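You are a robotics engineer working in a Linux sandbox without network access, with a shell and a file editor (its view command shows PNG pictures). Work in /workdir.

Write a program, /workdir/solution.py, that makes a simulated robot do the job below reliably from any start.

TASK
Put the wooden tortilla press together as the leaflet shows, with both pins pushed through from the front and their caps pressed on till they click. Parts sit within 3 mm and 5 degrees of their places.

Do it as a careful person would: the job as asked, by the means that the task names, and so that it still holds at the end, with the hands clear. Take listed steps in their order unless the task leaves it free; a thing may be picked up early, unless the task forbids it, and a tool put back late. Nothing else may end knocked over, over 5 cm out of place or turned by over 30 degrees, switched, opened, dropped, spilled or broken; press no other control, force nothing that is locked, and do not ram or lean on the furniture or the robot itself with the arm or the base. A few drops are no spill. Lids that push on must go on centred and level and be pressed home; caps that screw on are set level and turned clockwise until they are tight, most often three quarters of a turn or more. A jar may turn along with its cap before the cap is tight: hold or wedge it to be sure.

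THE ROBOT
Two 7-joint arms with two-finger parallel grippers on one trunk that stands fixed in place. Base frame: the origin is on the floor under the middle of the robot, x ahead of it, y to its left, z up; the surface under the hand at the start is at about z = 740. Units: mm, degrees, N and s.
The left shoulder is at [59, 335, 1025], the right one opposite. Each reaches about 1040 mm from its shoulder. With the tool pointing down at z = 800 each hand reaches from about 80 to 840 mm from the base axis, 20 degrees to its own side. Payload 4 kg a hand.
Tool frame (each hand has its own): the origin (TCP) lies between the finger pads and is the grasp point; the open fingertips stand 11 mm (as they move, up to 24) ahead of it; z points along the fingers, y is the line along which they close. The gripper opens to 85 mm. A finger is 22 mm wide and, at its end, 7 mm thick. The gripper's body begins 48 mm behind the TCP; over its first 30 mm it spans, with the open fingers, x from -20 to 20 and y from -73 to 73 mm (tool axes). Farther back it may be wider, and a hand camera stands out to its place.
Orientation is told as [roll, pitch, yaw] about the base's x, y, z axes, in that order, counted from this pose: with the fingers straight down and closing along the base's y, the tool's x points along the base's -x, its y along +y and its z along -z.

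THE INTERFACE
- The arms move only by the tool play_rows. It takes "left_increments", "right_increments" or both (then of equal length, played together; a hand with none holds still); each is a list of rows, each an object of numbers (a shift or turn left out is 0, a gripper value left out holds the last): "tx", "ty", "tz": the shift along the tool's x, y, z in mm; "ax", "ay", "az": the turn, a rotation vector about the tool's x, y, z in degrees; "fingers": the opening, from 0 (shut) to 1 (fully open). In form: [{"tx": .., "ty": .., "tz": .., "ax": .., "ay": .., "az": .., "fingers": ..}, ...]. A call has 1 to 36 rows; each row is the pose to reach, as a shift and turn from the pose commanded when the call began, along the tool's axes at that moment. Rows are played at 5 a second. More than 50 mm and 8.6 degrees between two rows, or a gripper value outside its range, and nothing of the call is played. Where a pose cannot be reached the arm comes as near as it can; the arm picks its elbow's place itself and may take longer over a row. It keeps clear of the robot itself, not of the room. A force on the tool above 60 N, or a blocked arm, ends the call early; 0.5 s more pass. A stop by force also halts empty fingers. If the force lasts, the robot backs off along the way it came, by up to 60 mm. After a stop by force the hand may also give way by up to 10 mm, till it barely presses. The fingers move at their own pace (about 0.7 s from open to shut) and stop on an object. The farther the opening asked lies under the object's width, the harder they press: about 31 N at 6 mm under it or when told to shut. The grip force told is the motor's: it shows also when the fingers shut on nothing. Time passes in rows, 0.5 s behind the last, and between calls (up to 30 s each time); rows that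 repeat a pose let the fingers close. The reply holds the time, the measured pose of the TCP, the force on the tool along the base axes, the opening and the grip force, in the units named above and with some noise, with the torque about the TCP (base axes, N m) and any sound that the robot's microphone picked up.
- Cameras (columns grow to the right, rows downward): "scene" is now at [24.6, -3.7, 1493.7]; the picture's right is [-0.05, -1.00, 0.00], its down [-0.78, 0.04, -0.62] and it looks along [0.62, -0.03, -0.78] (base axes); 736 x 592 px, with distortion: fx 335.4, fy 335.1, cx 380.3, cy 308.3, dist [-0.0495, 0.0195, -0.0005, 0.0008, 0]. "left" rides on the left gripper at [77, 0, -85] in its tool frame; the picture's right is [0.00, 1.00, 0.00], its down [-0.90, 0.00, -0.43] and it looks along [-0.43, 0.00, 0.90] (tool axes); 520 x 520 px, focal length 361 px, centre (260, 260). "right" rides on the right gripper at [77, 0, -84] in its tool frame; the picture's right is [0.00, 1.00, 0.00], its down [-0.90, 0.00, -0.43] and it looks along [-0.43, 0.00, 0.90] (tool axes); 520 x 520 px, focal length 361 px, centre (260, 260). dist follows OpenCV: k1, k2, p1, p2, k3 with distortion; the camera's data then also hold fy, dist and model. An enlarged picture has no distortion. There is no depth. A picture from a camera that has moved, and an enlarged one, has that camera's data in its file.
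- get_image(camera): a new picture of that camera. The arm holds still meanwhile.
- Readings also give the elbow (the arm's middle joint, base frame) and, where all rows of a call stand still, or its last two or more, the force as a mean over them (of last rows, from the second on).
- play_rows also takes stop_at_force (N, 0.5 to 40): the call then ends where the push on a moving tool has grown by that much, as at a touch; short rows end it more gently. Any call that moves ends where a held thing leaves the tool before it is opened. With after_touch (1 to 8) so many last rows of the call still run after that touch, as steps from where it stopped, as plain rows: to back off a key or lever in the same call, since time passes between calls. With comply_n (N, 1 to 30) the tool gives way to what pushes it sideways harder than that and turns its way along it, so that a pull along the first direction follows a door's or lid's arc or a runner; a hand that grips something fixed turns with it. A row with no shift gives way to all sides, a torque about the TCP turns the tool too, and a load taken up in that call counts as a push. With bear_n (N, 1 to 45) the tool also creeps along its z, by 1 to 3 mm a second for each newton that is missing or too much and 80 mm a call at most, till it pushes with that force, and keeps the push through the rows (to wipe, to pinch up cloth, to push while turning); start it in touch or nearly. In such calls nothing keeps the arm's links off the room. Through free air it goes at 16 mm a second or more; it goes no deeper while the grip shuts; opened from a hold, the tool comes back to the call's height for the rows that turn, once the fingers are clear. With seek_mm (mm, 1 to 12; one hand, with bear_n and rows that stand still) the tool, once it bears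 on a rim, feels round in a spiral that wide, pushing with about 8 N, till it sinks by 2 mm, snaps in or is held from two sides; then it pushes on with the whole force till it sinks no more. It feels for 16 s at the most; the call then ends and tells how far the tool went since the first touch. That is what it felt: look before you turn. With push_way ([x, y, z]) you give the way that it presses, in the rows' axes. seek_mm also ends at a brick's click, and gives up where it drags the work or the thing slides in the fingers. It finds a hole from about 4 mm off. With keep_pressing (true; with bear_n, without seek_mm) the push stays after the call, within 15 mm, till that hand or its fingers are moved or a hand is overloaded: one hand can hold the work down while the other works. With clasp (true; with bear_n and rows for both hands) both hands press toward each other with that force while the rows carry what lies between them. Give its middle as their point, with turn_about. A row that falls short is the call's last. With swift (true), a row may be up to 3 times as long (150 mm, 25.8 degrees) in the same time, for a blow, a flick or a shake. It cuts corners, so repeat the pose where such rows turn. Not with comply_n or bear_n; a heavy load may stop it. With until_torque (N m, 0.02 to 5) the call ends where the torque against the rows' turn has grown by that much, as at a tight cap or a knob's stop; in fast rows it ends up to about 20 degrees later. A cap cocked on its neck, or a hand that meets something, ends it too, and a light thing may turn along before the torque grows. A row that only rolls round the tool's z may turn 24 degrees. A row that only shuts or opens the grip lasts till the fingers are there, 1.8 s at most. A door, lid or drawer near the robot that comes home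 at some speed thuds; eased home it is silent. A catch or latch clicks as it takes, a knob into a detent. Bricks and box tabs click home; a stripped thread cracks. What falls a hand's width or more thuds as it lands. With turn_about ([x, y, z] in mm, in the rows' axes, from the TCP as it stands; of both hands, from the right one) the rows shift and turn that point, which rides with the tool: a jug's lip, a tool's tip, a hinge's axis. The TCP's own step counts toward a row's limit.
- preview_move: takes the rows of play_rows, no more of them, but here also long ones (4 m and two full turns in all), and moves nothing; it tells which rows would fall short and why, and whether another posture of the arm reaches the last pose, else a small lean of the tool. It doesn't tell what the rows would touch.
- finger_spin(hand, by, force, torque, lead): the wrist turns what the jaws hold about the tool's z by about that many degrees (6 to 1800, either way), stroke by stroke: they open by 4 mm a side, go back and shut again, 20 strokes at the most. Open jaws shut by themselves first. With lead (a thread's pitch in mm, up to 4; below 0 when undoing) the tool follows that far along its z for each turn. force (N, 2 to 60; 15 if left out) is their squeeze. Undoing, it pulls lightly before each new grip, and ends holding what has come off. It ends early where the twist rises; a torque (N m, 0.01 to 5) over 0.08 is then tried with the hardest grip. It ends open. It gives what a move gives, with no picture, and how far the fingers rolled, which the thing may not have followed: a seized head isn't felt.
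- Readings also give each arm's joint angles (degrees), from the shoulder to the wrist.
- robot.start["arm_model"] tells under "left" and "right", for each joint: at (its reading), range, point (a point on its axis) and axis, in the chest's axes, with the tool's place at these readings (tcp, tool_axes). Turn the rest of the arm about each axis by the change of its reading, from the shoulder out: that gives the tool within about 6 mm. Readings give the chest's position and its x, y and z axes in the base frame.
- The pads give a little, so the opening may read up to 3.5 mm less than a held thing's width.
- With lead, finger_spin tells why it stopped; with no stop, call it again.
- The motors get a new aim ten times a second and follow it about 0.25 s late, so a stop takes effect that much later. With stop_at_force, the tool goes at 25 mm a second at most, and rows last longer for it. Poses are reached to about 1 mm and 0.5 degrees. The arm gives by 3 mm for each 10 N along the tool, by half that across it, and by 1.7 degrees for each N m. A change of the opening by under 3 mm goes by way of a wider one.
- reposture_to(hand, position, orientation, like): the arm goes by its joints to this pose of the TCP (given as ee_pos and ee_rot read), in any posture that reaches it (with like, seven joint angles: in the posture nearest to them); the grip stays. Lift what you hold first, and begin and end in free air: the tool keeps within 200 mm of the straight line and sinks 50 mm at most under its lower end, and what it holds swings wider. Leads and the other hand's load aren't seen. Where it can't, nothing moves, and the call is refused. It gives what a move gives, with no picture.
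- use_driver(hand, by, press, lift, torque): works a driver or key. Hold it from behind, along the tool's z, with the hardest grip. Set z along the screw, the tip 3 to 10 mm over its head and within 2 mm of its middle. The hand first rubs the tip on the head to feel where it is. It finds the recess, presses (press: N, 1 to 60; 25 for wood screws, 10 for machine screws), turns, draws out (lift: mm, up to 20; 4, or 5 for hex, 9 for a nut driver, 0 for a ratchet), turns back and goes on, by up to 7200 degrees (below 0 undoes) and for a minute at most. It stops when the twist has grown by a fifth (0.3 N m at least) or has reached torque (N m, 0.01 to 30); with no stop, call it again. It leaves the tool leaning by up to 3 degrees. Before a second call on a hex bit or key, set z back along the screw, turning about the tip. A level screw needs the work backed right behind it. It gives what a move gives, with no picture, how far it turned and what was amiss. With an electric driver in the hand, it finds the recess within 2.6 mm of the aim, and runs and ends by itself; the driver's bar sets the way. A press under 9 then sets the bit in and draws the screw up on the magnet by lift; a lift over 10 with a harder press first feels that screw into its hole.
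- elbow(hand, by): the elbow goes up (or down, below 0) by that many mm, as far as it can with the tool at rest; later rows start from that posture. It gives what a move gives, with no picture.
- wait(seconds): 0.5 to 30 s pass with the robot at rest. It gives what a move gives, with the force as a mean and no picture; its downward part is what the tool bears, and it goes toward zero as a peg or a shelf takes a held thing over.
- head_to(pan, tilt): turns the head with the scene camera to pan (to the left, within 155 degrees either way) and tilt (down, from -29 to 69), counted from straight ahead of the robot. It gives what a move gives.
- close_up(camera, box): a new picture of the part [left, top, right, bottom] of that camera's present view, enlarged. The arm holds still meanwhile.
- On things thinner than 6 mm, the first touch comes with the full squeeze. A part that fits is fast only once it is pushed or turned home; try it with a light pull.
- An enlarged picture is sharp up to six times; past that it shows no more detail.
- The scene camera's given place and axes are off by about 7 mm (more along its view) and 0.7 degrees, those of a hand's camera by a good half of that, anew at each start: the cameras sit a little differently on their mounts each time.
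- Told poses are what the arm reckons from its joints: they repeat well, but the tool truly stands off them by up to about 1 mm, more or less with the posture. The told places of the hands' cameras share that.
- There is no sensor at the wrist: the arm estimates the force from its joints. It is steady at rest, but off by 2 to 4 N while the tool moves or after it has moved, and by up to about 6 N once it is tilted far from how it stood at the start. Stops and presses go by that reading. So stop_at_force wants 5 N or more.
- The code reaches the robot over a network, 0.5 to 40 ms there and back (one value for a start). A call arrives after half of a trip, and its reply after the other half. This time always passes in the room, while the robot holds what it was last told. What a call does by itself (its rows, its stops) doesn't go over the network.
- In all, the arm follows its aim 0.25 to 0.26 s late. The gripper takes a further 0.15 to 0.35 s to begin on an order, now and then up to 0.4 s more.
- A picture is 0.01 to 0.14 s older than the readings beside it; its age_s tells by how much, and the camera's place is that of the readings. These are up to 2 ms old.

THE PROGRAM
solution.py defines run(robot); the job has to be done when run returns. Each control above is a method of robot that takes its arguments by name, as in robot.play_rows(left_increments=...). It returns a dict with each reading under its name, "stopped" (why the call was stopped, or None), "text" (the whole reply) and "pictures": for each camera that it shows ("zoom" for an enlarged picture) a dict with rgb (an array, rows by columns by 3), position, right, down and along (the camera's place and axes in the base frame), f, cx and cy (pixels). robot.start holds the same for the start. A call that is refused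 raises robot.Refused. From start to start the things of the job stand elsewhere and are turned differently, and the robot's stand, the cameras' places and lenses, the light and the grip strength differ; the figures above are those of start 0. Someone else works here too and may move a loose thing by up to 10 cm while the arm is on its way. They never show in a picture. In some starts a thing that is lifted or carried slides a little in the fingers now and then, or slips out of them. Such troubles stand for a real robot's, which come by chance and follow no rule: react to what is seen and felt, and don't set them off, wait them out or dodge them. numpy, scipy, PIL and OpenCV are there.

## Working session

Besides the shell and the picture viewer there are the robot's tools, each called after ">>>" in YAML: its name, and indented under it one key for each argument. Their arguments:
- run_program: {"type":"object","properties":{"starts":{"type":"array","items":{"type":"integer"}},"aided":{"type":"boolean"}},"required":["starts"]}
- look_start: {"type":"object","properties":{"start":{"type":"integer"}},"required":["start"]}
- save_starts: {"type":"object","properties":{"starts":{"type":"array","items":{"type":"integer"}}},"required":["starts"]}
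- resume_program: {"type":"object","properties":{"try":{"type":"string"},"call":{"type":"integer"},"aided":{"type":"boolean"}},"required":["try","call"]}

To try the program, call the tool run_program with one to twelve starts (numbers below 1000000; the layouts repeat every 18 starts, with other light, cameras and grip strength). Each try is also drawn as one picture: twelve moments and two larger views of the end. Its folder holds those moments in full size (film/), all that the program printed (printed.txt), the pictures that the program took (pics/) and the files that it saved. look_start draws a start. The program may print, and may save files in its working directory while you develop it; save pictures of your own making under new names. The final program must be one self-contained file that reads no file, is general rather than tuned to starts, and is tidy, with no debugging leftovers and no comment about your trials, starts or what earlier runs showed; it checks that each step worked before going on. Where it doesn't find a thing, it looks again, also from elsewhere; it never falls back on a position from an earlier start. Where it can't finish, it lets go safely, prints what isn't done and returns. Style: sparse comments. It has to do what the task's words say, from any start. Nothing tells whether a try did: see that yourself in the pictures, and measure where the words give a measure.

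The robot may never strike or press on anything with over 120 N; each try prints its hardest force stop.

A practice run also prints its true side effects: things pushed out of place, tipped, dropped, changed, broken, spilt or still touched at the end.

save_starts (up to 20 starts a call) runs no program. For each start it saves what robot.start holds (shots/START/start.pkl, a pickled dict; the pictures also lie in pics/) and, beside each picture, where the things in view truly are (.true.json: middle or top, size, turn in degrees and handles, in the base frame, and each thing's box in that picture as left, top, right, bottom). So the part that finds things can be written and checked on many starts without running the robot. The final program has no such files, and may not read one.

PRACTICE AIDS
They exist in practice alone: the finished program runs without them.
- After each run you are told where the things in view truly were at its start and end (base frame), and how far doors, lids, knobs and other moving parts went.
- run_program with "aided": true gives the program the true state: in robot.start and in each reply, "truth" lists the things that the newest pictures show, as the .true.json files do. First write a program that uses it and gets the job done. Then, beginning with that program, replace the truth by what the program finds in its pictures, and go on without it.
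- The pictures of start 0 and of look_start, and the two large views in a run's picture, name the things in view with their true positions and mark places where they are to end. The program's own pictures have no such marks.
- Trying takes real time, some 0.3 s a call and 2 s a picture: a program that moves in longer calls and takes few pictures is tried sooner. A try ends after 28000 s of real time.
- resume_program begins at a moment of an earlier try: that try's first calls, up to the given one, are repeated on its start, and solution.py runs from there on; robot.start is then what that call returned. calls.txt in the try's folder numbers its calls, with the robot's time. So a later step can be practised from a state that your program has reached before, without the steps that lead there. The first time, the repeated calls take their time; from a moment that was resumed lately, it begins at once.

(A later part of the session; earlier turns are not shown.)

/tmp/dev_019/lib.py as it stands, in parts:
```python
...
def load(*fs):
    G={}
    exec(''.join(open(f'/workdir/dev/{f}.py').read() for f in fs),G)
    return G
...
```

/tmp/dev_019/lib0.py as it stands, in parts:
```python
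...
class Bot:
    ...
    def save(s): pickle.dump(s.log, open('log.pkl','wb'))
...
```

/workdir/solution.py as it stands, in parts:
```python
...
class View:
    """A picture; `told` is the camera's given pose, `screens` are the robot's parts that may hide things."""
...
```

View /tmp/a.png

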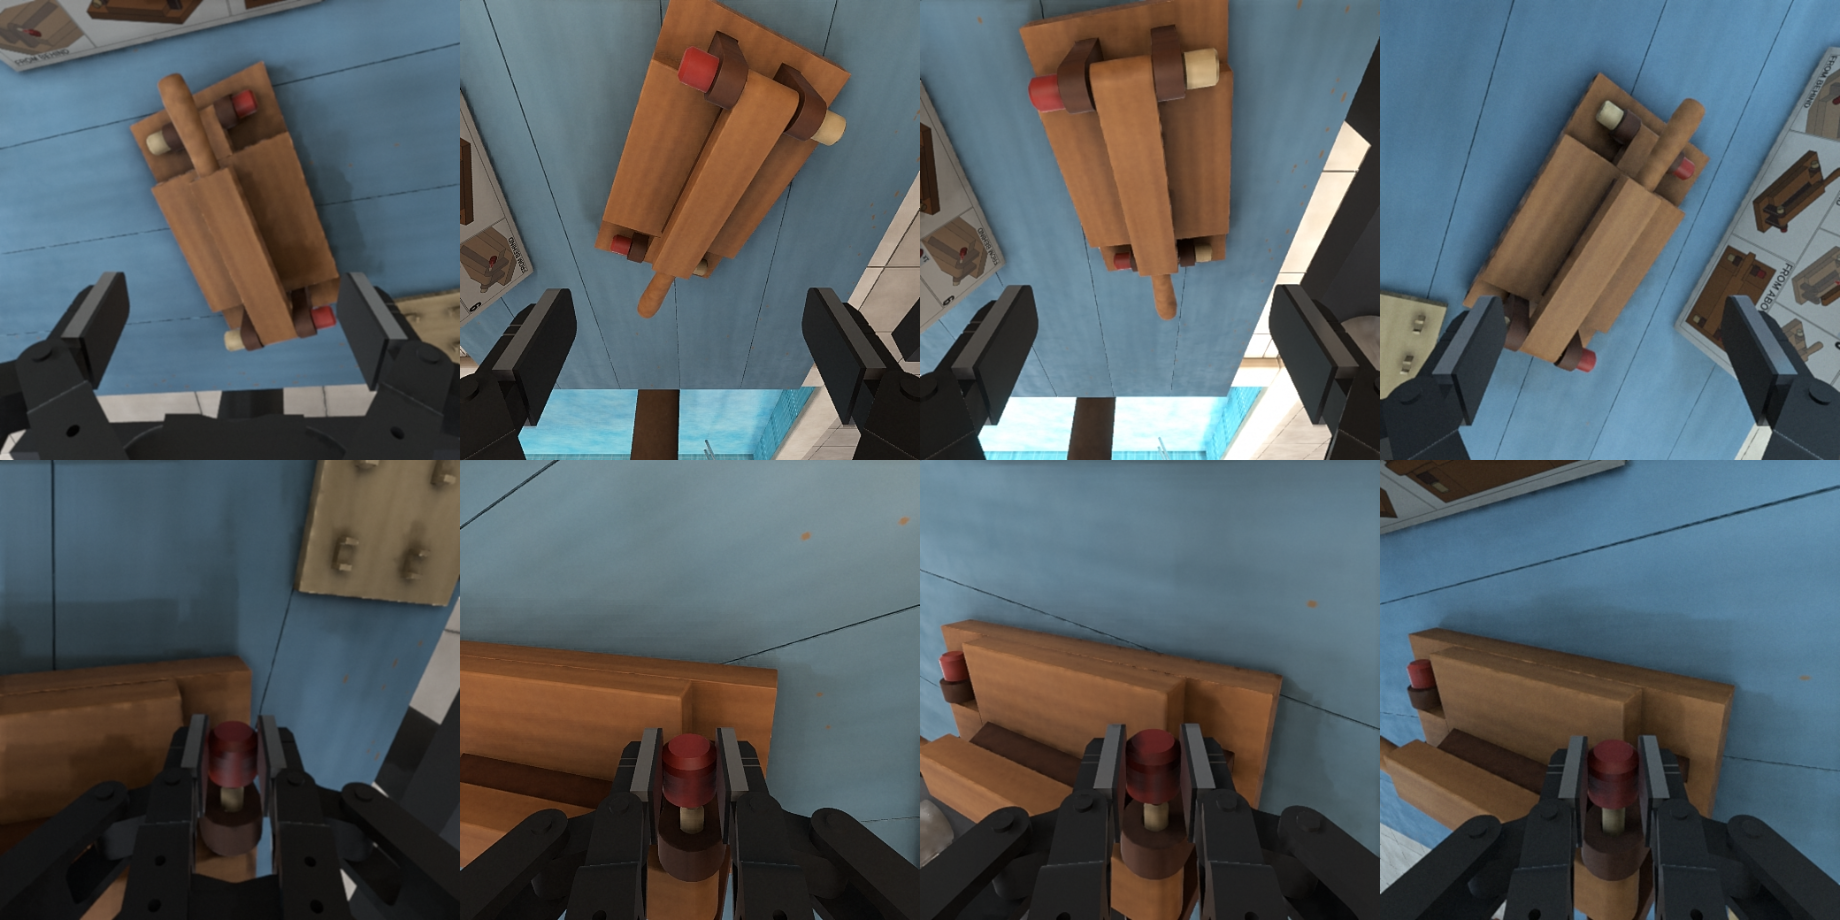

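```bash
cd /workdir; wc -l solution.py; md5sum solution.py; ls runs | tail -15; ls runs/020_start421; ls runs/020_start421/pics | tail -12; cat /tmp/chk.py; tail -30 runs/020_start421/printed.txt
```

```text
2329 solution.py
231dfd355dc8116410d91b769677f42f  solution.py
019_start409
019_start410
019_start411
020_start412
020_start413
020_start414
020_start415
020_start416
020_start417
020_start418
020_start419
020_start420
020_start421
020_start422
020_start423
calls.txt
film
film.png
pics
printed.txt
solution.py
420_right.json
420_right.png
421_zoom.json
421_zoom.png
424_scene.json
424_scene.png
425_zoom.json
425_zoom.png
426_zoom.json
426_zoom.png
427_zoom.json
427_zoom.png
import numpy as np
# end truth as reported: base; blocks; posts; lid; lever; pins; caps  (x, y, z, turned)
D={
400:dict(base=(641,-45,755,-159),block=[(759,-32,773,21),(737,24,773,-159)],post=[(524,-58,800,-159),(546,-114,800,-159)],lid=[(654,-40,796,-159)],lever=[(655,-40,836,-159)],pin=[(746,0,782,-159),(533,-82,835,-159)],cap=[(766,-51,782,-159),(553,-133,835,-159)]),
401:dict(base=(614,-87,755,4),block=[(730,-110,773,4),(726,-50,773,-176)],post=[(502,-124,800,4),(497,-64,800,4)],lid=[(628,-86,796,-176)],lever=[(629,-87,836,-176)],pin=[(499,-90,835,-176),(728,-76,782,-176)],cap=[(731,-131,782,-176),(503,-145,835,-176)]),
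402:dict(base=(628,54,755,29),block=[(713,136,773,29),(743,83,773,29)],post=[(543,-29,800,29),(513,24,800,-151)],lid=[(640,60,796,-151)],lever=[(641,60,836,-151)],pin=[(726,113,782,-151),(526,1,835,-151)],cap=[(753,65,782,-151),(553,-47,835,-151)]),
403:dict(base=(499,-83,755,-89),block=[(468,31,773,91)],post=[(471,-198,800,-89),(531,-197,800,90)],lid=[(499,-69,796,-89)],lever=[(500,-68,836,-90)],pin=[(494,31,782,-89),(497,-198,835,-89)],cap=[(549,32,782,-89),(552,-197,835,-89)]),
404:dict(base=(721,-21,755,90),block=[(692,94,773,90),(752,94,773,90)],post=[(749,-135,800,-90),(690,-135,800,-90)],lid=[(721,-6,796,-91)],lever=[(721,-5,836,-91)],pin=[(717,94,782,-90),(716,-135,835,-90)],cap=[(772,94,782,-90),(771,-135,835,-90)]),
405:dict(base=(677,-92,755,-98),block=[(723,17,773,82),(663,25,773,82)],post=[(631,-202,800,-98),(691,-210,800,-98)],lid=[(679,-78,796,-98)],lever=[(679,-78,836,-98)],pin=[(689,22,782,-98),(657,-205,835,-98)],cap=[(744,14,782,-98),(711,-213,835,-98)]),
406:dict(base=(426,69,755,-180),block=[(540,40,773,0),(540,100,773,-179)],post=[(312,98,800,-180),(312,38,800,0)],lid=[(440,69,796,-180)],lever=[(442,69,836,180)],pin=[(540,74,782,-180),(312,73,835,-180)],cap=[(540,19,782,-180),(312,18,835,-180)]),
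407:dict(base=(650,-64,755,106),block=[(591,38,773,-74),(648,54,773,-74)],post=[(710,-166,800,106),(652,-182,800,-75)],lid=[(647,-50,796,-75)],lever=[(647,-49,836,-75)],pin=[(616,45,782,-74),(677,-176,835,-74)],cap=[(730,-161,835,-74)]),
408:dict(base=(642,-120,755,12),block=[(747,-67,773,12),(759,-125,773,12)],post=[(536,-174,800,12),(523,-115,800,-168)],lid=[(655,-117,796,-168)],lever=[(655,-117,836,-168)],pin=[(752,-92,782,-168),(528,-140,835,-168)],cap=[(764,-146,782,-168),(540,-194,835,-168)]),
409:dict(base=(684,70,755,-76),block=[(628,174,773,104),(687,188,773,-76)],post=[(682,-49,800,103),(741,-35,800,-76)],lid=[(681,84,796,-76)],lever=[(681,84,836,-77)],pin=[(653,180,782,-76),(707,-43,835,-77)],cap=[(707,193,782,-76),(761,-30,835,-77)]),
410:dict(base=(585,-6,755,4),block=[(697,32,773,-176),(701,-27,773,-176)],post=[(469,16,800,4),(473,-44,800,-176)],lid=[(599,-5,796,-176)],lever=[(601,-6,836,-176)],pin=[(699,6,782,-176),(471,-10,835,-176)],cap=[(703,-49,782,-176),(475,-65,835,-176)]),
411:dict(base=(489,18,755,-34),block=[(412,108,773,-34),(378,58,773,-34)],post=[(601,-21,800,-35),(567,-71,800,146)],lid=[(478,27,796,-35)],lever=[(477,27,836,-34)],pin=[(393,80,782,-34),(581,-51,835,-34)],cap=[(424,125,782,-34),(612,-5,835,-34)])}
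N=dict(block=[(-114.3,y,773) for y in(30,-30)],post=[(114.3,y,800) for y in(30,-30)],lid=[(-14.3,0,796)],lever=[(-15.2,0,836)],pin=[(-114.3,-4,782),(114.3,-4,836)],cap=[(-114.3,50.5,782),(114.3,50.5,836)])
for s,d in D.items():
    bx,by,_,yaw=d['base']; flip=abs((d['lid'][0][3]-yaw+180)%360-180)>90; yaw+=180*flip; a=np.radians(yaw); R=np.array([[np.cos(a),np.sin(a),0],[-np.sin(a),np.cos(a),0],[0,0,1]])
    out=[]
    for k in N:
        e=[min(np.linalg.norm(R@(np.array(p[:3])-(bx,by,0))-n) for n in N[k]) for p in d[k]]; t=[abs((p[3]-yaw+90)%180-90) for p in d[k]]
        out.append(f'{k}x{len(e)} {max(e):.1f}mm/{max(t):.0f}d')
    print(s,'flip' if flip else 'same',' '.join(out))
The press is assembled.
```

```bash
cd /workdir; ls dev; sed -n 1,200p dev/st.py; grep -n "^def \|^class \|^    def " solution.py
```

```text
a_geo.py
b_parts.py
build.py
c_search.py
c_vis.py
col.py
d_kin.py
e_hand.py
f_bench.py
fake.py
g_plan.py
gset.py
h_job.py
lib.py
lib0.py
meas1.py
meas2.py
meas3.py
old
pv.py
sh.py
sl.sh
st.py
t_edge.py
t_fall.py
t_kin.py
t_plan.py
t_search.py
t_slide.py
t_survey.py
t_trim.py
tools.py
x_bot.py
x_collect.py
x_exp.py
x_extra.py
x_log.py
xb.sh
import os; os.environ['OMP_NUM_THREADS']=os.environ['OPENBLAS_NUM_THREADS']='1'
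from fake import *
import zlib
os.makedirs('/tmp/w',exist_ok=True); os.chdir('/tmp/w')
G=load('a_geo','b_parts','c_vis','c_search','d_kin','e_hand','f_bench','g_plan','h_job','x_log'); globals().update(G)
def state(run,calls):
    f,=glob.glob(f'/workdir/runs/{run}/state/{calls}.z'); d=pickle.loads(zlib.decompress(open(f,'rb').read()))
    class R: start=d['start']; Refused=Refused
    job=Job(R()); b=job.bench; b.link.readings=d['readings']; b.table=Solid(d['table']); b.calibrated=True; hubs(b)
    for t,(l,p,tu,ls) in zip(b.things,d['things']): t.local,t.parent,t.tumbled,t.last_seen=l,b.base if p else None,tu,ls
    for c,(m,w) in zip((b.scene,b.hands[0].camera,b.hands[1].camera),d['cams']): c.mount,c.white=m,w
    job.filled={k:b.things[i] for k,i in d['filled'].items()}; job.begun=d['begun'] and b.things[d['begun']]
    for h in b.hands: h.aim=h.pose
    return job,b
def picture(run,name):
    f,=glob.glob(f'/workdir/runs/{run}/pics/{name}*.png'); j=json.load(open(f[:-3]+'json')); j['rgb']=np.array(Image.open(f).convert('RGB')); return j
def overlay(v,bodies,u,w,r,size=640,gain=1.0):
    im=cv2.resize(np.clip(v.rgb[w-r:w+r,u-r:u+r]*gain,0,255).astype(np.uint8),(size,size),interpolation=cv2.INTER_CUBIC); k=size/2/r
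    for j,(sh,T) in enumerate(bodies):
        p,_=outline(v,sh,T,bodies[:j]+bodies[j+1:])
        for a,b in v.project(carry(T,p)): cv2.circle(im,(int(((a-u+r+.5)*k-.5)*16),int(((b-w+r+.5)*k-.5)*16)),20,(0,255,0),-1,cv2.LINE_AA,4)
    return im
19:def shift(x=0.0, y=0.0, z=0.0):
25:def turn(axis, degrees=1.0):
31:def nudge(v):
35:def about(point, motion):
39:def inv(T):
46:def carry(T, points):
50:def step_between(A, B):
56:def apart(A, B):
61:def tween(poses, mm, degrees=6.0):
71:def heading(v):
75:def unit(v):
84:class Solid:
87:    def __init__(self, points):
103:    def gap(self, points):
106:    def hides(self, points, eye, margin):
115:def along(ends, spacing):
124:def thinned(points, spacing):
128:class Shape:
131:    def __init__(self, solids, rims=()):
149:    def gap(self, points):
153:def clearance(a, A, b, B, enough=15.0):
166:def box(x, y, z):
170:def circle(radius, start=0, stop=360, count=24):
175:def slab(profile, *sides):
180:def lathe(profile):
185:def rod(radius, *heights):
189:def bore(half, radius):
196:def fingertip(width):
201:def gripper(width):
212:def hand_balls(width, load=None):
236:class Grip:
239:    def __init__(self, pose, width, cost=0.0, lead=None):
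243:def grips(axis, width, spots, angles=range(0, 360, 15)):
254:class Kind:
257:    def __init__(self, name, shape, paints, alike=(), lyings=(SAME,), grips=(), key=None, marks=()):
264:def upright(name, foot, holds):
271:def round_spots(*xs):
320:def pinning(name, joint):
334:class View:
337:    def __init__(self, picture, camera):
349:    def project(self, points, pose=None):
358:    def rays(self, pixels):
366:    def at_height(self, pixels, z):
370:    def inside(self, pixels, border=0):
373:    def pixels_per_mm(self, points):
377:def hidden(points, eye, bodies, margin):
390:def outline(view, shape, T, others=()):
408:def tones(colours):
413:def profiles(view, T, points, ways, reach):
426:def edge_matches(view, T, points, ways, reach_mm):
444:class Fit:
451:    def __init__(self, views, layout, spread, others, reach):
459:    def match(self, reach):
469:    def misses(self, x, matches):
474:    def improve(self, reach):
493:    def grade(self):
513:def chroma(view):
518:def table_colour(view):
527:def silhouette(view, bodies, grow=0.0):
540:def solids_of(bodies):
544:def paint_maps(view, white):
556:def ridges(view, point):
563:def stencils(pieces, T, eye, centre, step, half):
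579:def search(view, maps, kind, lying, floor, middle, reach, allowed):
622:def spin(axes, angles):
627:class Arm:
630:    def __init__(self, model, chest, side):
646:    def forward(self, q):
658:    def tool_at(self, q):
661:    def settle(self, q, goal, rounds=3):
673:    def follow(self, q, poses):
683:    def room(self, q):
686:    def postures(self, goal):
713:    def strain(self, q):
730:class Trouble(Exception):
734:class Refusal(Trouble):
738:class Link:
741:    def __init__(self, robot):
744:    def call(self, control, **arguments):
755:class Camera:
758:    def __init__(self, link, name, hand=None):
766:    def pose(self):
769:    def shoot(self, points=None):
782:class Hand:
785:    def __init__(self, link, name, side):
794:    def pose(self):
800:    def joints(self):
804:    def width(self):
807:    def bodies(self):
816:    def balls(self, postures, width=None, load=None):
825:    def burden(self):
828:    def command(self, control, **arguments):
838:    def move(self, *goals, pace=30.0, touch=None):
856:    def feel_down(self):
862:    def swing(self, posture, tool=None):
881:    def open_to(self, width):
886:    def shut_on(self, thing, grip):
893:    def seize(self, thing, grip):
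917:class Thing:
920:    def __init__(self, kind):
925:    def pose(self):
929:    def middle(self):
933:    def corners(self):
936:    def put(self, pose, parent=None):
939:    def lose(self):
945:def levelled(kind, pose):
953:def unrolled(pose):
958:def nearest_alike(kind, pose, like):
965:def displacement(kind, pose, before):
970:def moved(kind, pose, before):
975:def misfit(seat, pose):
980:def straightened(seat, pose):
986:def sits(seat, pose):
991:def jitters_of(views):
996:def cube(point, half):
1000:class Bench:
1003:    def __init__(self, robot):
1012:    def other(self, hand):
1015:    def known(self, *but):
1018:    def bodies(self, *but):
1021:    def tall(self):
1024:    def seat_under(self, kind, pose):
1034:    def look(self, camera, points=None):
1039:    def measure(self, views, spreads, guesses=None, reach=5.0, jitters=None, camera=None):
1067:    def measure_press(self, views, part=None, spread=None, guesses=None, reach=5.0):
1073:    def trim_mount(self, camera, views):
1089:    def adopt(self, fit):
1093:    def outline_table(self, view):
1104:    def evidence(self, view, thing):
1123:    def agreement(self, view, thing, pose):
1138:    def floors(self, thing):
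1154:    def guesses(self, thing, views, middle, reach):
1177:    def seek(self, thing, views, middle, reach, closer=None):
1213:    def leaning(self, thing, fit, change):
1224:    def freedom(self, thing):
1229:    def unsupported(self, thing, pose):
1235:    def plausible(self, thing, fit):
1248:    def confirm(self, thing, views):
1260:    def review(self, view):
1271:    def refresh(self):
1283:    def tiles(self):
1288:    def survey(self, things):
1298:    def stock_rest(self):
1320:def tilt(tool):
1324:def lowest(tool, width, load=None):
1329:def slope_to(point, tool):
1335:def aloft(hand, tool, width, load=None):
1340:def hoisted(hand, tool, width, load, bodies):
1350:def crowding(shapes, tools, bodies):
1364:def hand_shapes(width):
1368:def ball_gaps(balls, bodies=(), other=None):
1378:def ease(hand, tool):
1384:def stances(hand, tool, ways):
1399:class Site:
1402:    def __init__(self, bench, thing, pose, way=(40 * Z,), taken=False, level=False, seat=None):
1414:    def options(self, hand, grip):
1420:    def least(self, hand, grip):
1423:    def stance(self, hand, grip):
1433:    def try_out(self, hand, grip, pose, tool):
1456:    def blindness(self, hand, grip, tool):
1464:    def backing(self, hand, grip, stance):
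1474:    def backings(self, hand):
1492:def seat_site(bench, thing, seat):
1497:def best_plan(thing, holds, source, goals, setbacks):
1515:def last_move(plan):
1519:def spare_poses(bench, thing, lying=SAME):
1537:def plan_transfer(bench, thing, source, target, setbacks):
1556:def plan_drag(bench, thing):
1560:    def room(offset):
1580:def handier_shift(bench):
1586:    def gain(offset):
1598:def vantages(bench, hand, point, distance, slants=SLANTS):
1613:def side_vantage(bench, hand, stance, pin):
1630:def connect(start, goal, free, tries):
1645:def route(bench, hand, goal):
1653:    def gaps(postures):
1664:    def free(a, b):
1668:    def swings(a, b):
1691:class Fitting:
1694:    def __init__(self, job, hand, seat, goal):
1698:    def aim(self, offset):
1701:    def offset(self):
1704:    def go(self, *offsets, pace=2.5, touch=None):
1712:    def approach(self):
1716:    def line_up(self):
1725:    def sink(self):
1740:    def lay(self):
1755:    def pin(self):
1769:    def push_to(self, stage):
1778:    def cap(self, backing):
1801:class Job:
1802:    def __init__(self, robot):
1810:    def travel(self, hand, posture, tool=None):
1817:    def enter(self, hand, leg):
1820:    def park(self, *hands):
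1825:    def leave(self, hand):
1831:    def let_go(self, hand, parent=None):
1841:    def peer(self, point, distance):
1855:    def calibrate(self, hand):
1882:    def calibrate_scene(self):
1895:    def prepare(self):
1912:    def choose_front(self):
1922:    def find(self, thing):
1943:    def examine(self, thing, hand):
1948:    def source(self, thing):
1959:    def come_over(self, plan):
1978:    def reach_down(self, hand, stance):
1984:    def cradled(self, thing):
1989:    def uncradle(self, cap):
2004:    def put_down(self, hand, stance):
2012:    def drag(self, thing):
2030:    def shove(self, plan, goal):
2044:    def plan_shove(self, thing, offset):
2052:    def draw_nearer(self):
2064:    def square(self, name):
2084:    def sight(self, hand):
2103:    def gauge(self, hand):
2127:    def install(self, hand, seat, stance):
2160:    def verify(self, hand, thing, seat):
2178:    def advance(self, seat):
2202:    def loosen(self, thing):
2218:    def draw_out(self, hand, seat):
2229:    def carry_out(self, plan, seat=None):
2251:    def unload(self, hand):
2263:    def lower_load(self, hand):
2269:    def clear(self, last_resort):
2282:    def recover(self):
2292:    def step(self, seat):
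2297:    def attempt(self, name, action, *arguments):
2310:    def straighten(self, name):
2313:    def run(self):
2328:def run(robot):
```

```bash
cd /workdir; sed -n 225,330p solution.py; sed -n 334,375p solution.py; sed -n 440,512p solution.py; sed -n 1034,1092p solution.py; tail -25 runs/020_start421/calls.txt | cut -c1-200; ls runs/020_start421/pics | tail -40 | grep png
```

```text
UPPER_ARM, FOREARM = Shape([rod(58, -55, 475)]), Shape([rod(52, -50, 364)])
TRUNK = Shape([box((-100, 140), (-420, 420), (800, 895)), box((-100, 110), (-90, 90), (895, 1560))])


# ---------------------------------------------------------------- the things of the job, in mm

TABLE = 740.0
MORTISE_X, MORTISE_Y = 114.3, 30.0
SAME = np.eye(4)


class Grip:
    """The tool's pose in a part's axes; `lead` is the first of the grips that come at the part the same way."""

    def __init__(self, pose, width, cost=0.0, lead=None):
        self.pose, self.width, self.cost, self.lead = pose, width, cost, lead or self


def grips(axis, width, spots, angles=range(0, 360, 15)):
    """Grips that close along an axis of a part, from many angles, at each (point, depth, cost) spot."""
    out = []
    for angle, side in itertools.product(angles, (0, 180)):
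        way, lead = turn(axis, angle) @ turn(Z, heading(axis) - 90) @ DOWN @ turn(Z, side), None
        for point, depth, cost in spots:
            out.append(Grip(shift(*point) @ way @ shift(0, 0, depth - fingertip(width)), width, cost, lead))
            lead = out[-1].lead
    return out


class Kind:
    """A sort of thing: how it looks, can lie and can be held; `key` marks the end to watch while it is fitted."""

    def __init__(self, name, shape, paints, alike=(), lyings=(SAME,), grips=(), key=None, marks=()):
        self.name, self.shape, self.lyings, self.grips, self.key = name, shape, lyings, grips, key
        self.pieces = list(zip(shape.solids, paints.split())) + list(marks)
        self.alike = [SAME, *alike]
        self.round = len(alike) > 1


def upright(name, foot, holds):
    body = slab([*circle(14.9, 0, 180, 13), (-14.9, 1.5 - foot), (14.9, 1.5 - foot)], -8.9, 8.9)
    shape = Shape([np.vstack([body, box((-13.5, 13.5), (-7.5, 7.5), (-foot,))])], bore(8.9, 5.75))
    return Kind(name, shape, "dark", [turn(Z, 180)], [SAME, turn(Y, 90), turn(X, 90)], holds,
                box((-15, 15), (-9, 9), (2 - foot,)))


def round_spots(*xs):
    return [((x, 0, 0), depth, cost + 0.1 * i)
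            for i, x in enumerate(xs) for depth, cost in ((8, 0), (5.5, 0.1), (3, 0.6))]


# Bored parts have their origin in the bore, which runs along y; pins and caps point along x.
MORTISES = [(box((-15.5, 15.5), (-9.5, 9.5), (0,))[[0, 1, 3, 2]] + centre, Z)
            for centre in box((-MORTISE_X, MORTISE_X), (-MORTISE_Y, MORTISE_Y), (0,))]
BASE = Kind("base", Shape([box((-145, 145), (-79.9, 79.9), (-30, 0))], MORTISES), "wood", [turn(Z, 180)])
BLOCK = upright("hinge block", 34.3,
                grips(Y, 18, [((0, 0, 0), 9, 0), ((0, 0, 0), 5.5, 0.1), ((0, 0, 0), 2, 0.4), ((0, 0, -12), 5, 0.4)])
                + grips(X, 30, [((0, 0, 0), 9.5, 0.9), ((0, 0, -14), 6, 0.5), ((0, 0, -14), -1.5, 0.9)]))
POST = upright("lever post", 88.3,
               grips(Y, 18, [((0, 0, -8), 11, 0), ((0, 0, -8), 6, 0.1), ((0, 0, -16), 2, 0.4)])
               + grips(X, 30, [((0, 0, -10), 11, 0.3), ((0, 0, -16), 5, 0.4), ((0, 0, -16), -1.5, 0.8)]))
LID = Kind("lid", Shape([box((40, 212), (-79.9, 79.9), (-12, 12)),
                         slab([*circle(12, 90, 270, 13), (40, -12), (40, 12)], -20, 20),
                         slab([(50, 12), (65, 40.5), (185, 40.5), (200, 12)], -16, 16)], bore(20, 5.5)),
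           "wood wood dark", key=box((0,), (-20, 20), (12,)),
           grips=grips(Y, 32, [((120, 0, 28), 13, 0), ((120, 0, 28), 8, 0.1), ((120, 0, 30), 6, 0.5)],
                       range(-60, 61, 10)))
LEVER = Kind("lever", Shape([slab([*circle(12.9, 90, 270, 13), (183, -12.9), (183, 12.9)], -19.8, 19.8),
                             lathe([(183, 9.7), (250, 12.5), (266, 11.5), (272, 7)])], bore(19.8, 5.5)),
             "wood wood", [turn(X, 180)], [SAME, turn(X, 90)],
             grips(Y, 40, [((110, 0, 0), 10, 0), ((110, 0, 0), 6, 0.1), ((110, 0, 0), 3, 0.5)])
             + [Grip(turn(X, roll) @ grip.pose, grip.width, grip.cost)
                for grip in grips(Y, 21, [((202, 0, 0), 4.5, 9)], (-15, 0, 15)) for roll in (60, 120, 240, 300)],
             box((0,), (-20, 20), (-13, 13)))
ROLLS = [turn(X, angle) for angle in range(15, 360, 15)]
PIN = Kind("pin", Shape([lathe([(-22, 9), (-20, 11), (-2, 11), (0, 9)]), lathe([(0, 5), (89, 5), (92, 3)])]),
           "pale pale", ROLLS, [turn(Y, 3.8), turn(Y, -90)],
           grips(Y, 22, round_spots(-14, -16.5, -19), range(-75, 76, 15)), lathe([(89, 5)])[::4])
CAP = Kind("cap", Shape([lathe([(0, 11), (18, 11), (21, 7.8)])], [(lathe([(0, 6.5)]), -X)]),
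           "red", ROLLS, [SAME, turn(Y, 90), turn(Y, -90)],
           grips(Y, 22, [*round_spots(13.5, 16), ((6, 0, 0), 1, 1.2)], range(-75, 76, 15)), lathe([(-13, 5.5)])[::4])
SHALLOW_GRIPS = grips(Y, 22, [((11, 0, 0), 0.2, 0)], [0])
CRADLES = {PIN: [shift(-35, 85, 21), shift(-35, 30, 21)], CAP: [shift(-10.5, -30.5, 21), shift(-10.5, -85.5, 21)]}
REST = Kind("pin rest", Shape([box((-62.5, 62.5), (-110, 110), (0, 10))]), "pale",
            marks=[(Solid(carry(T, CAP.shape.corners)), "red") for T in CRADLES[CAP]])
LEAFLET = Kind("leaflet", Shape([slab([(-96.5, 0), (0, 265), (96.5, 0)], -210, 210)]), "any", [turn(Z, 180)])

# Where the parts go, in the leaflet's order and the base's axes: the front is -y. `way` leads out of the seat,
# and the part is gauged at the point of it that has the number `hover`.
Seat = namedtuple("Seat", "name kind pose way hover")
HINGE, PIVOT = shift(-MORTISE_X, 0, 12.2), shift(MORTISE_X, 0, 66.2)
CAP_DEPTH = 78.5
PINNED_BY = {"lid": "hinge pin", "lever": "lever pin"}


def pinning(name, joint):
    pin = joint @ shift(0, -39, 0) @ turn(Z, 90)
    return [Seat(name + " pin", PIN, pin, ((0, -102, 0), (0, -104, 25)), 0),
            Seat(name + " cap", CAP, pin @ shift(CAP_DEPTH), ((0, 22, 0), (0, 26, 25)), 0)]


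SEATS = [*(Seat(f"{side} {kind.name}", kind, shift(0, y, 0) @ joint, ((0, 0, 31),), 0)
           for kind, joint in ((BLOCK, HINGE), (POST, PIVOT))
           for side, y in (("back", MORTISE_Y), ("front", -MORTISE_Y))),
         Seat("lid", LID, HINGE, ((-7, 0, 2), (-7, 0, 33), (-12, 0, 86)), 1), *pinning("hinge", HINGE),
         Seat("lever", LEVER, PIVOT @ turn(Z, 180), ((0, 0, 34),), 0), *pinning("lever", PIVOT)]
class View:
    """A picture; `told` is the camera's given pose, `screens` are the robot's parts that may hide things."""

    def __init__(self, picture, camera):
        axes = np.array([picture[k] for k in ("right", "down", "along")], float).T
        self.told = shift(*picture["position"])
        self.told[:3, :3] = Rotation.from_matrix(axes).as_matrix()
        self.camera, self.pose, self.screens = camera, self.told @ camera.mount, []
        self.focal = np.array([picture["f"], picture.get("fy") or picture["f"]], float)
        self.centre = np.array([picture["cx"], picture["cy"]], float) - 0.5
        self.dist = picture.get("dist")
        self.rgb = np.asarray(picture["rgb"])[..., :3]
        self.size = np.array(self.rgb.shape[1::-1])
        self.smooth = cv2.GaussianBlur(self.rgb.astype(np.float32), (0, 0), 0.7)

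    def project(self, points, pose=None):
        pose = self.pose if pose is None else pose
        p = (points - pose[:3, 3]) @ pose[:3, :3]
        uv = p[..., :2] / np.maximum(p[..., 2:], 5.0)
        if self.dist is not None:
            r2 = np.minimum((uv * uv).sum(-1, keepdims=True), 2.5)
            uv = uv * (1 + self.dist[0] * r2 + self.dist[1] * r2 * r2)
        return uv * self.focal + self.centre

    def rays(self, pixels):
        raw = uv = (np.asarray(pixels, float) - self.centre) / self.focal
        if self.dist is not None:
            for _ in range(5):
                r2 = np.minimum((uv * uv).sum(-1, keepdims=True), 2.5)
                uv = raw / (1 + self.dist[0] * r2 + self.dist[1] * r2 * r2)
        return np.concatenate([uv, np.ones_like(uv[..., :1])], -1) @ self.pose[:3, :3].T

    def at_height(self, pixels, z):
        ray, eye = self.rays(pixels), self.pose[:3, 3]
        return eye + ray * ((z - eye[2]) / np.minimum(ray[..., 2:], -1e-3))

    def inside(self, pixels, border=0):
        return ((pixels >= border) & (pixels <= self.size - 1 - border)).all(-1)

    def pixels_per_mm(self, points):
        return self.focal[0] / np.maximum((points - self.pose[:3, 3]) @ self.pose[:3, 2], 20.0)

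    offset = k - 2 - most + np.clip(0.5 * (a - c) / np.minimum(a - 2 * b + c, -1e-6), -0.5, 0.5)
    return pixels + offset[:, None] * normal, normal, weight, scale


class Fit:
    """Moves shapes till their edges lie on those of the pictures.

    `layout(x)` gives, for each view, its camera pose and the (shape, pose) pairs to match;
    `spread` is how far each number of x is expected to lie from zero.
    """

    def __init__(self, views, layout, spread, others, reach):
        self.views, self.layout, self.others = views, layout, others
        self.spread = np.asarray(spread, float)
        self.x, self.doubt = np.zeros(len(spread)), self.spread.copy()
        for within in (*np.geomspace(reach, 0.8, int(3 + 2 * np.log(reach))), 0.7):
            self.improve(within)
        self.grade()

    def match(self, reach):
        matches = []
        for i, (view, (pose, bodies)) in enumerate(zip(self.views, self.layout(self.x))):
            view.pose = pose
            for j, (shape, T) in enumerate(bodies):
                points, ways = outline(view, shape, T, self.others + bodies[:j] + bodies[j + 1:])
                if len(points):
                    matches.append((i, j, points, *edge_matches(view, T, points, ways, reach)))
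        return matches

    def misses(self, x, matches):
        scene = self.layout(x)
        return np.hstack([((self.views[i].project(carry(scene[i][1][j][1], points), scene[i][0]) - found)
                           * normal).sum(1) / scale for i, j, points, found, normal, _, scale in matches])

    def improve(self, reach):
        matches = self.match(reach)
        if not matches:
            return
        sure = np.hstack([m[5] for m in matches])
        pixel = 1 / np.hstack([m[6] for m in matches])
        miss = self.misses(self.x, matches)
        free = self.spread > 0
        x, trust = self.x[free], self.spread[free] ** -2
        slope = np.stack([self.misses(self.x + 0.01 * e, matches) - miss for e in np.eye(len(free))[free]], 1) * 100
        step = np.zeros(len(x))
        for soft in (0.6, 0.4, 0.3, 0.25):
            weight = sure / (1 + ((miss + slope @ step) / np.maximum(soft * reach, 0.5 * pixel)) ** 2) ** 2
            weight /= 1 + 4 * pixel ** 2
            normal = slope.T @ (slope * weight[:, None]) + np.diag(trust)
            step = -np.linalg.solve(normal, slope.T @ (weight * miss) + x * trust)
        self.x[free] += step
        self.doubt[free] = np.sqrt(np.diag(np.linalg.inv(normal)))

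    def grade(self):
        """Per view and body, the number of outline points and how many of them lie on an edge."""
        self.count, self.hits = np.zeros((2, len(self.views), len(self.layout(self.x)[0][1])))
        for m in self.match(1.2):
            on = np.abs(self.misses(self.x, [m])) < np.maximum(0.6, 1.0 / m[6])
            self.count[m[:2]], self.hits[m[:2]] = len(on), (on * np.minimum(1, 2 * m[5])).sum()
        self.quality = self.hits.sum() / max(self.count.sum(), 20)
        self.share = self.hits.sum(0) / np.maximum(self.count.sum(0), 15)


# ---------------------------------------------------------------- searching pictures by colour

# Log ratios red/green and green/blue, counted from those of the table.
PAINTS = {"table": (0, 0), "grey": (0.26, 0.17), "pale": (0.40, 0.41), "wood": (0.61, 0.52),
          "dark": (0.60, 0.31), "red": (1.05, 0.25)}
# How much a pixel of each of those colours speaks for a surface of this paint.
EVIDENCE = {"table": (1, -1, -1, -1, -1, -1), "any": (-1, 1, 1, 1, 1, 1), "pale": (-1, -0.4, 1, -0.8, -0.8, -1),
            "wood": (-1, -0.8, -0.4, 1, 0.2, 0), "dark": (-1, -0.5, -0.5, -0.2, 1, 0), "red": (-1, -1, -1, -0.8, 0, 1)}


    def look(self, camera, points=None):
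        view = camera.shoot(points)
        view.screens = [body for hand in self.hands for body in hand.bodies()[:1 if hand is camera.hand else None]]
        return view

    def measure(self, views, spreads, guesses=None, reach=5.0, jitters=None, camera=None):
        """Fits things, with what is seated on them, to the views; `poses` of the result holds their new local poses.

        Each view may be off by its jitter, and the mount of `camera` is measured too if that is given.
        """
        starts = {thing: (guesses or {}).get(thing, thing.local) for thing in spreads}
        pivots = {thing: (0, 0, 12) if thing.parent in self.hands else carry(starts[thing], thing.kind.shape.middle)
                  for thing in spreads}
        shown = list(spreads) + [thing for thing in self.known(*spreads) if thing.parent in spreads]
        tools = {hand: hand.pose for hand in self.hands}

        def poses(x):
            return {thing: about(pivots[thing], nudge(v)) @ starts[thing]
                    for thing, v in zip(spreads, x.reshape(-1, 6))}

        def layout(x):
            local, errors = poses(x), x.reshape(-1, 6)[len(spreads):]
            frames = {None: SAME, self.base: local.get(self.base, self.base.local), **tools}
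            bodies = [(thing.kind.shape, frames[thing.parent] @ local.get(thing, thing.local)) for thing in shown]
            return [(view.told @ view.camera.mount @ nudge(errors[-1] + error), bodies)
                    for view, error in zip(views, errors)]

        spread = [*spreads.values(), *(jitters or [np.zeros(6)] * len(views)), MOUNT_ERROR if camera else np.zeros(6)]
        fit = Fit(views, layout, np.hstack(spread), self.bodies(*shown), reach)
        fit.poses = poses(fit.x)
        fit.mount = camera and camera.mount @ nudge(fit.x[-6:])
        return fit

    def measure_press(self, views, part=None, spread=None, guesses=None, reach=5.0):
        """Fits the base, then a part if one is given, then the lid and lever, which have play on the base."""
        hinged = [thing for thing in self.known(part) if thing.parent is self.base and thing.kind in (LID, LEVER)]
        spreads = {self.base: NUDGED, **({part: spread} if part else {}), **dict.fromkeys(hinged, HINGED)}
        return self.measure(views, spreads, guesses, reach, jitters_of(views))

    def trim_mount(self, camera, views):
        """Refines a hand camera's mount on its views of the base and, for the near range, on its open fingers."""
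        near = copy.copy(views[-1])
        near.screens = []

        def layout(x):
            error, place, *jitters = map(nudge, x.reshape(-1, 6))
            far = [(view.told @ camera.mount @ error @ jitter, [(BASE.shape, self.base.pose @ place)])
                   for view, jitter in zip(views, jitters)]
            return far + [(near.told @ camera.mount @ error, [(OPEN_PADS, near.told @ inv(camera.seat))])]

        fit = Fit([*views, near], layout, np.hstack([MOUNT_ERROR, NUDGED, *[ARM_ERROR] * len(views)]), [], 2.5)
        if fit.hits[-1, 0] > 0.6 * fit.count[-1, 0]:
            camera.mount = camera.mount @ nudge(fit.x[:6])
            self.base.put(self.base.pose @ nudge(fit.x[6:12]))

    def adopt(self, fit):
        for thing, local in fit.poses.items():
            thing.local = local

361 740.9 s get_image
362 741.0 s close_up
363 745.0 s play_rows
364 747.7 s play_rows
365 749.0 s play_rows
366 750.3 s play_rows
367 751.6 s play_rows
368 753.1 s play_rows
369 754.4 s play_rows
370 755.9 s play_rows
371 757.4 s play_rows
372 759.1 s play_rows
373 761.0 s play_rows
374 762.5 s play_rows
375 765.8 s reposture_to
376 768.8 s reposture_to
377 772.8 s reposture_to
378 772.8 s get_image
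379 772.8 s close_up
380 778.8 s reposture_to
381 781.6 s reposture_to
382 781.6 s get_image
383 781.6 s close_up
384 781.6 s close_up
385 781.7 s close_up
349_zoom.png
350_zoom.png
355_scene.png
356_zoom.png
365_scene.png
366_zoom.png
373_right.png
374_zoom.png
382_right.png
383_zoom.png
392_right.png
393_zoom.png
402_right.png
403_zoom.png
420_right.png
421_zoom.png
424_scene.png
425_zoom.png
426_zoom.png
427_zoom.png
```

```bash
cd /workdir; sed -n 755,781p solution.py; sed -n 2160,2202p solution.py; sed -n 2290,2329p solution.py; cat dev/fake.py | head -60
```

```text
class Camera:
    """One of the cameras, with what has been measured of its mount and its colours."""

    def __init__(self, link, name, hand=None):
        self.link, self.name, self.hand = link, name, hand
        self.mount = np.eye(4)
        self.first = View(link.robot.start["pictures"][name], self)
        self.white = table_colour(self.first)
        self.seat = self.first.told if hand is None else inv(hand.pose) @ self.first.told

    @property
    def pose(self):
        return (SAME if self.hand is None else self.hand.pose) @ self.seat @ self.mount

    def shoot(self, points=None):
        """A picture, enlarged to show just these points if that gains much."""
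        size = self.first.size
        if points is not None:
            pixels = np.clip(self.first.project(points, self.pose), 0, size)
            share = max(((np.ptp(pixels, axis=0) + 16) / size).max(), 0.17)
            if share < 0.7:
                corner = np.clip((pixels.min(0) + pixels.max(0) - share * size) / 2, 0, size - share * size)
                frame = [int(value) for value in (*corner, *(corner + share * size))]
                return View(self.link.call("close_up", camera=self.name, box=frame)["pictures"]["zoom"], self)
        return View(self.link.call("get_image", camera=self.name)["pictures"][self.name], self)


    def verify(self, hand, thing, seat):
        """Measures a part in its seat, and counts the seat as filled if it sits right."""
        guess = inv(self.base.pose) @ thing.pose
        thing.put(thing.pose, self.base)
        try:
            views = self.sight(hand)
            guesses = [guess, nearest_alike(seat.kind, seat.pose, guess)]
            guesses += [guess @ shift(-out) for out in (5, 10, 15) if seat.kind is PIN]
            fit = max((self.bench.measure_press(views, thing, IN_SEAT, {thing: guess}) for guess in guesses),
                      key=lambda fit: fit.share[1])
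            self.bench.adopt(fit)
            if sits(seat, thing.local) and (fit.share[1] > 0.45 or fit.count[:, 1].sum() < 15):
                self.filled[seat.name] = thing
        finally:
            if seat.name not in self.filled:
                thing.put(thing.pose)
        return seat.name in self.filled

    def advance(self, seat):
        """Takes one step towards filling the seat."""
        bench = self.bench
        for thing in bench.things:
            if thing.local is None and (thing.kind is seat.kind or thing not in self.untraced):
                self.find(thing)
        parts = [thing for thing in bench.known() if thing.kind is seat.kind and thing.parent is None]
        parts = [thing for thing in parts if thing is self.begun] or parts
        if not parts:
            raise Trouble(f"there is no {seat.kind.name} in sight")
        if all(map(self.cradled, parts)):
            self.begun = min(parts, key=lambda cap: abs(cap.middle[1]))
            return self.uncradle(self.begun)
        plans = [plan_transfer(bench, thing, self.source(thing), seat_site(bench, thing, seat), self.setbacks)
                 for thing in parts if not self.cradled(thing)]
        plan = min(filter(None, plans), key=lambda plan: plan.cost, default=None)
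        if (plan is None or last_move(plan).target.cost > 7) and self.draw_nearer():
            return
        if plan is None:
            self.begun = None
            self.loosen(parts[0])
            raise Trouble(f"there was no way to bring the {seat.name} to its seat")
        self.carry_out(plan, seat)

    def loosen(self, thing):
                print(f"Setback while clearing: {trouble}.")

    def step(self, seat):
        if not self.ready:
            self.prepare()
        self.advance(seat)

    def attempt(self, name, action, *arguments):
        """Tells whether an action went through; whatever stops it, the hands are got clear."""
        try:
            action(*arguments)
            return True
        except Exception as trouble:
            print(f"Setback with the {name}: {trouble}.")
            self.setbacks.update([self.tried, name])
            self.recover()
            return False
        finally:
            self.watched = None

    def straighten(self, name):
        self.crooked[name] = not any(self.attempt(name, self.square, name) for _ in range(3))

    def run(self):
        for seat in SEATS:
            for _ in range(16):
                if seat.name not in self.filled and self.setbacks[seat.name] <= 8:
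                    self.attempt(seat.name, self.step, seat)
            if seat.name not in self.filled:
                break
            if seat.kind is CAP:
                self.straighten("lever" if "lever" in self.filled else "lid")
        self.recover()
        missing = [seat.name for seat in SEATS if seat.name not in self.filled]
        missing += [f"straightening the {name}" for name, crooked in self.crooked.items() if crooked]
        print("Not done: " + ", ".join(missing) + "." if missing else "The press is assembled.")


def run(robot):
    Job(robot).run()
from lib import *
class Refused(Exception): pass
class Fake:
    Refused=Refused
    def __init__(s,n):
        s.start=pickle.load(open(f'/workdir/shots/{n}/start.pkl','rb')); s.L=survey_log(n); s.k=0
    def get_image(s,camera): return dict(pictures={camera:s.L[0]['pic']},text='',truth=s.L[0]['truth'])
    def close_up(s,camera,box):
        s.k+=1; return dict(pictures={'zoom':s.L[1+(s.k-1)%3]['pic']},text='',truth=s.L[0]['truth'])
def parked(G,bench):
    r=dict(bench.link.readings); bench.link.readings=r
    for h in bench.hands: setq(G,h,np.array([-72,4.5,3.6,95.5,0,80,135.]))
def setq(G,h,q,T=None):
    r=h.link.readings; T=h.arm.tool_at(q) if T is None else T
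    r[h.name+'_joint angles']=list(q); r[h.name+'_ee_pos']=list(T[:3,3]); r[h.name+'_ee_rot']=list(G['Rotation'].from_matrix((T@G['DOWN'])[:3,:3]).as_euler('xyz',degrees=True))
```

```bash
cd /workdir/dev; export PYTHONPATH=$PYTHONPATH:.:/tmp; cat > /tmp/v421.py <<'E'
import os; os.environ['OMP_NUM_THREADS']='1'
import sys, json, glob, numpy as np, cv2
from PIL import Image
sys.dont_write_bytecode=True
sys.path.insert(0,'/workdir')
import solution as S
from solution import *
def picture(run,name):
    f,=glob.glob(f'/workdir/runs/{run}/pics/{name}*.png'); j=json.load(open(f[:-3]+'json')); j['rgb']=np.array(Image.open(f).convert('RGB')); return j
class Cam: mount=np.eye(4)
run='020_start421'
names=['420_','421_','425_','426_','427_']
V={n:View(picture(run,n),Cam) for n in names}
ims=[cv2.resize(V[n].rgb,(520,int(520*V[n].size[1]/V[n].size[0]))) for n in names]
H=max(i.shape[0] for i in ims); ims=[np.pad(i,((0,H-i.shape[0]),(0,0),(0,0))) for i in ims]+[np.zeros((H,520,3),np.uint8)]
Image.fromarray(np.vstack([np.hstack(ims[:3]),np.hstack(ims[3:])])).save('/tmp/a.png')
for n in names: print(n,V[n].told[:3,3].round(0),V[n].focal,V[n].size)
E
python3 /tmp/v421.py
```

```text
420_ [ 594. -128. 1115.] [361.1 361.1] [520 520]
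421_ [  14.  -11. 1483.] [1601.4 1601.4] [736 589]
425_ [  15.  -11. 1483.] [727.8 727.8] [736 589]
426_ [  15.  -11. 1483.] [765.8 765.8] [736 589]
427_ [  14.  -11. 1483.] [802.6 802.6] [736 589]
```

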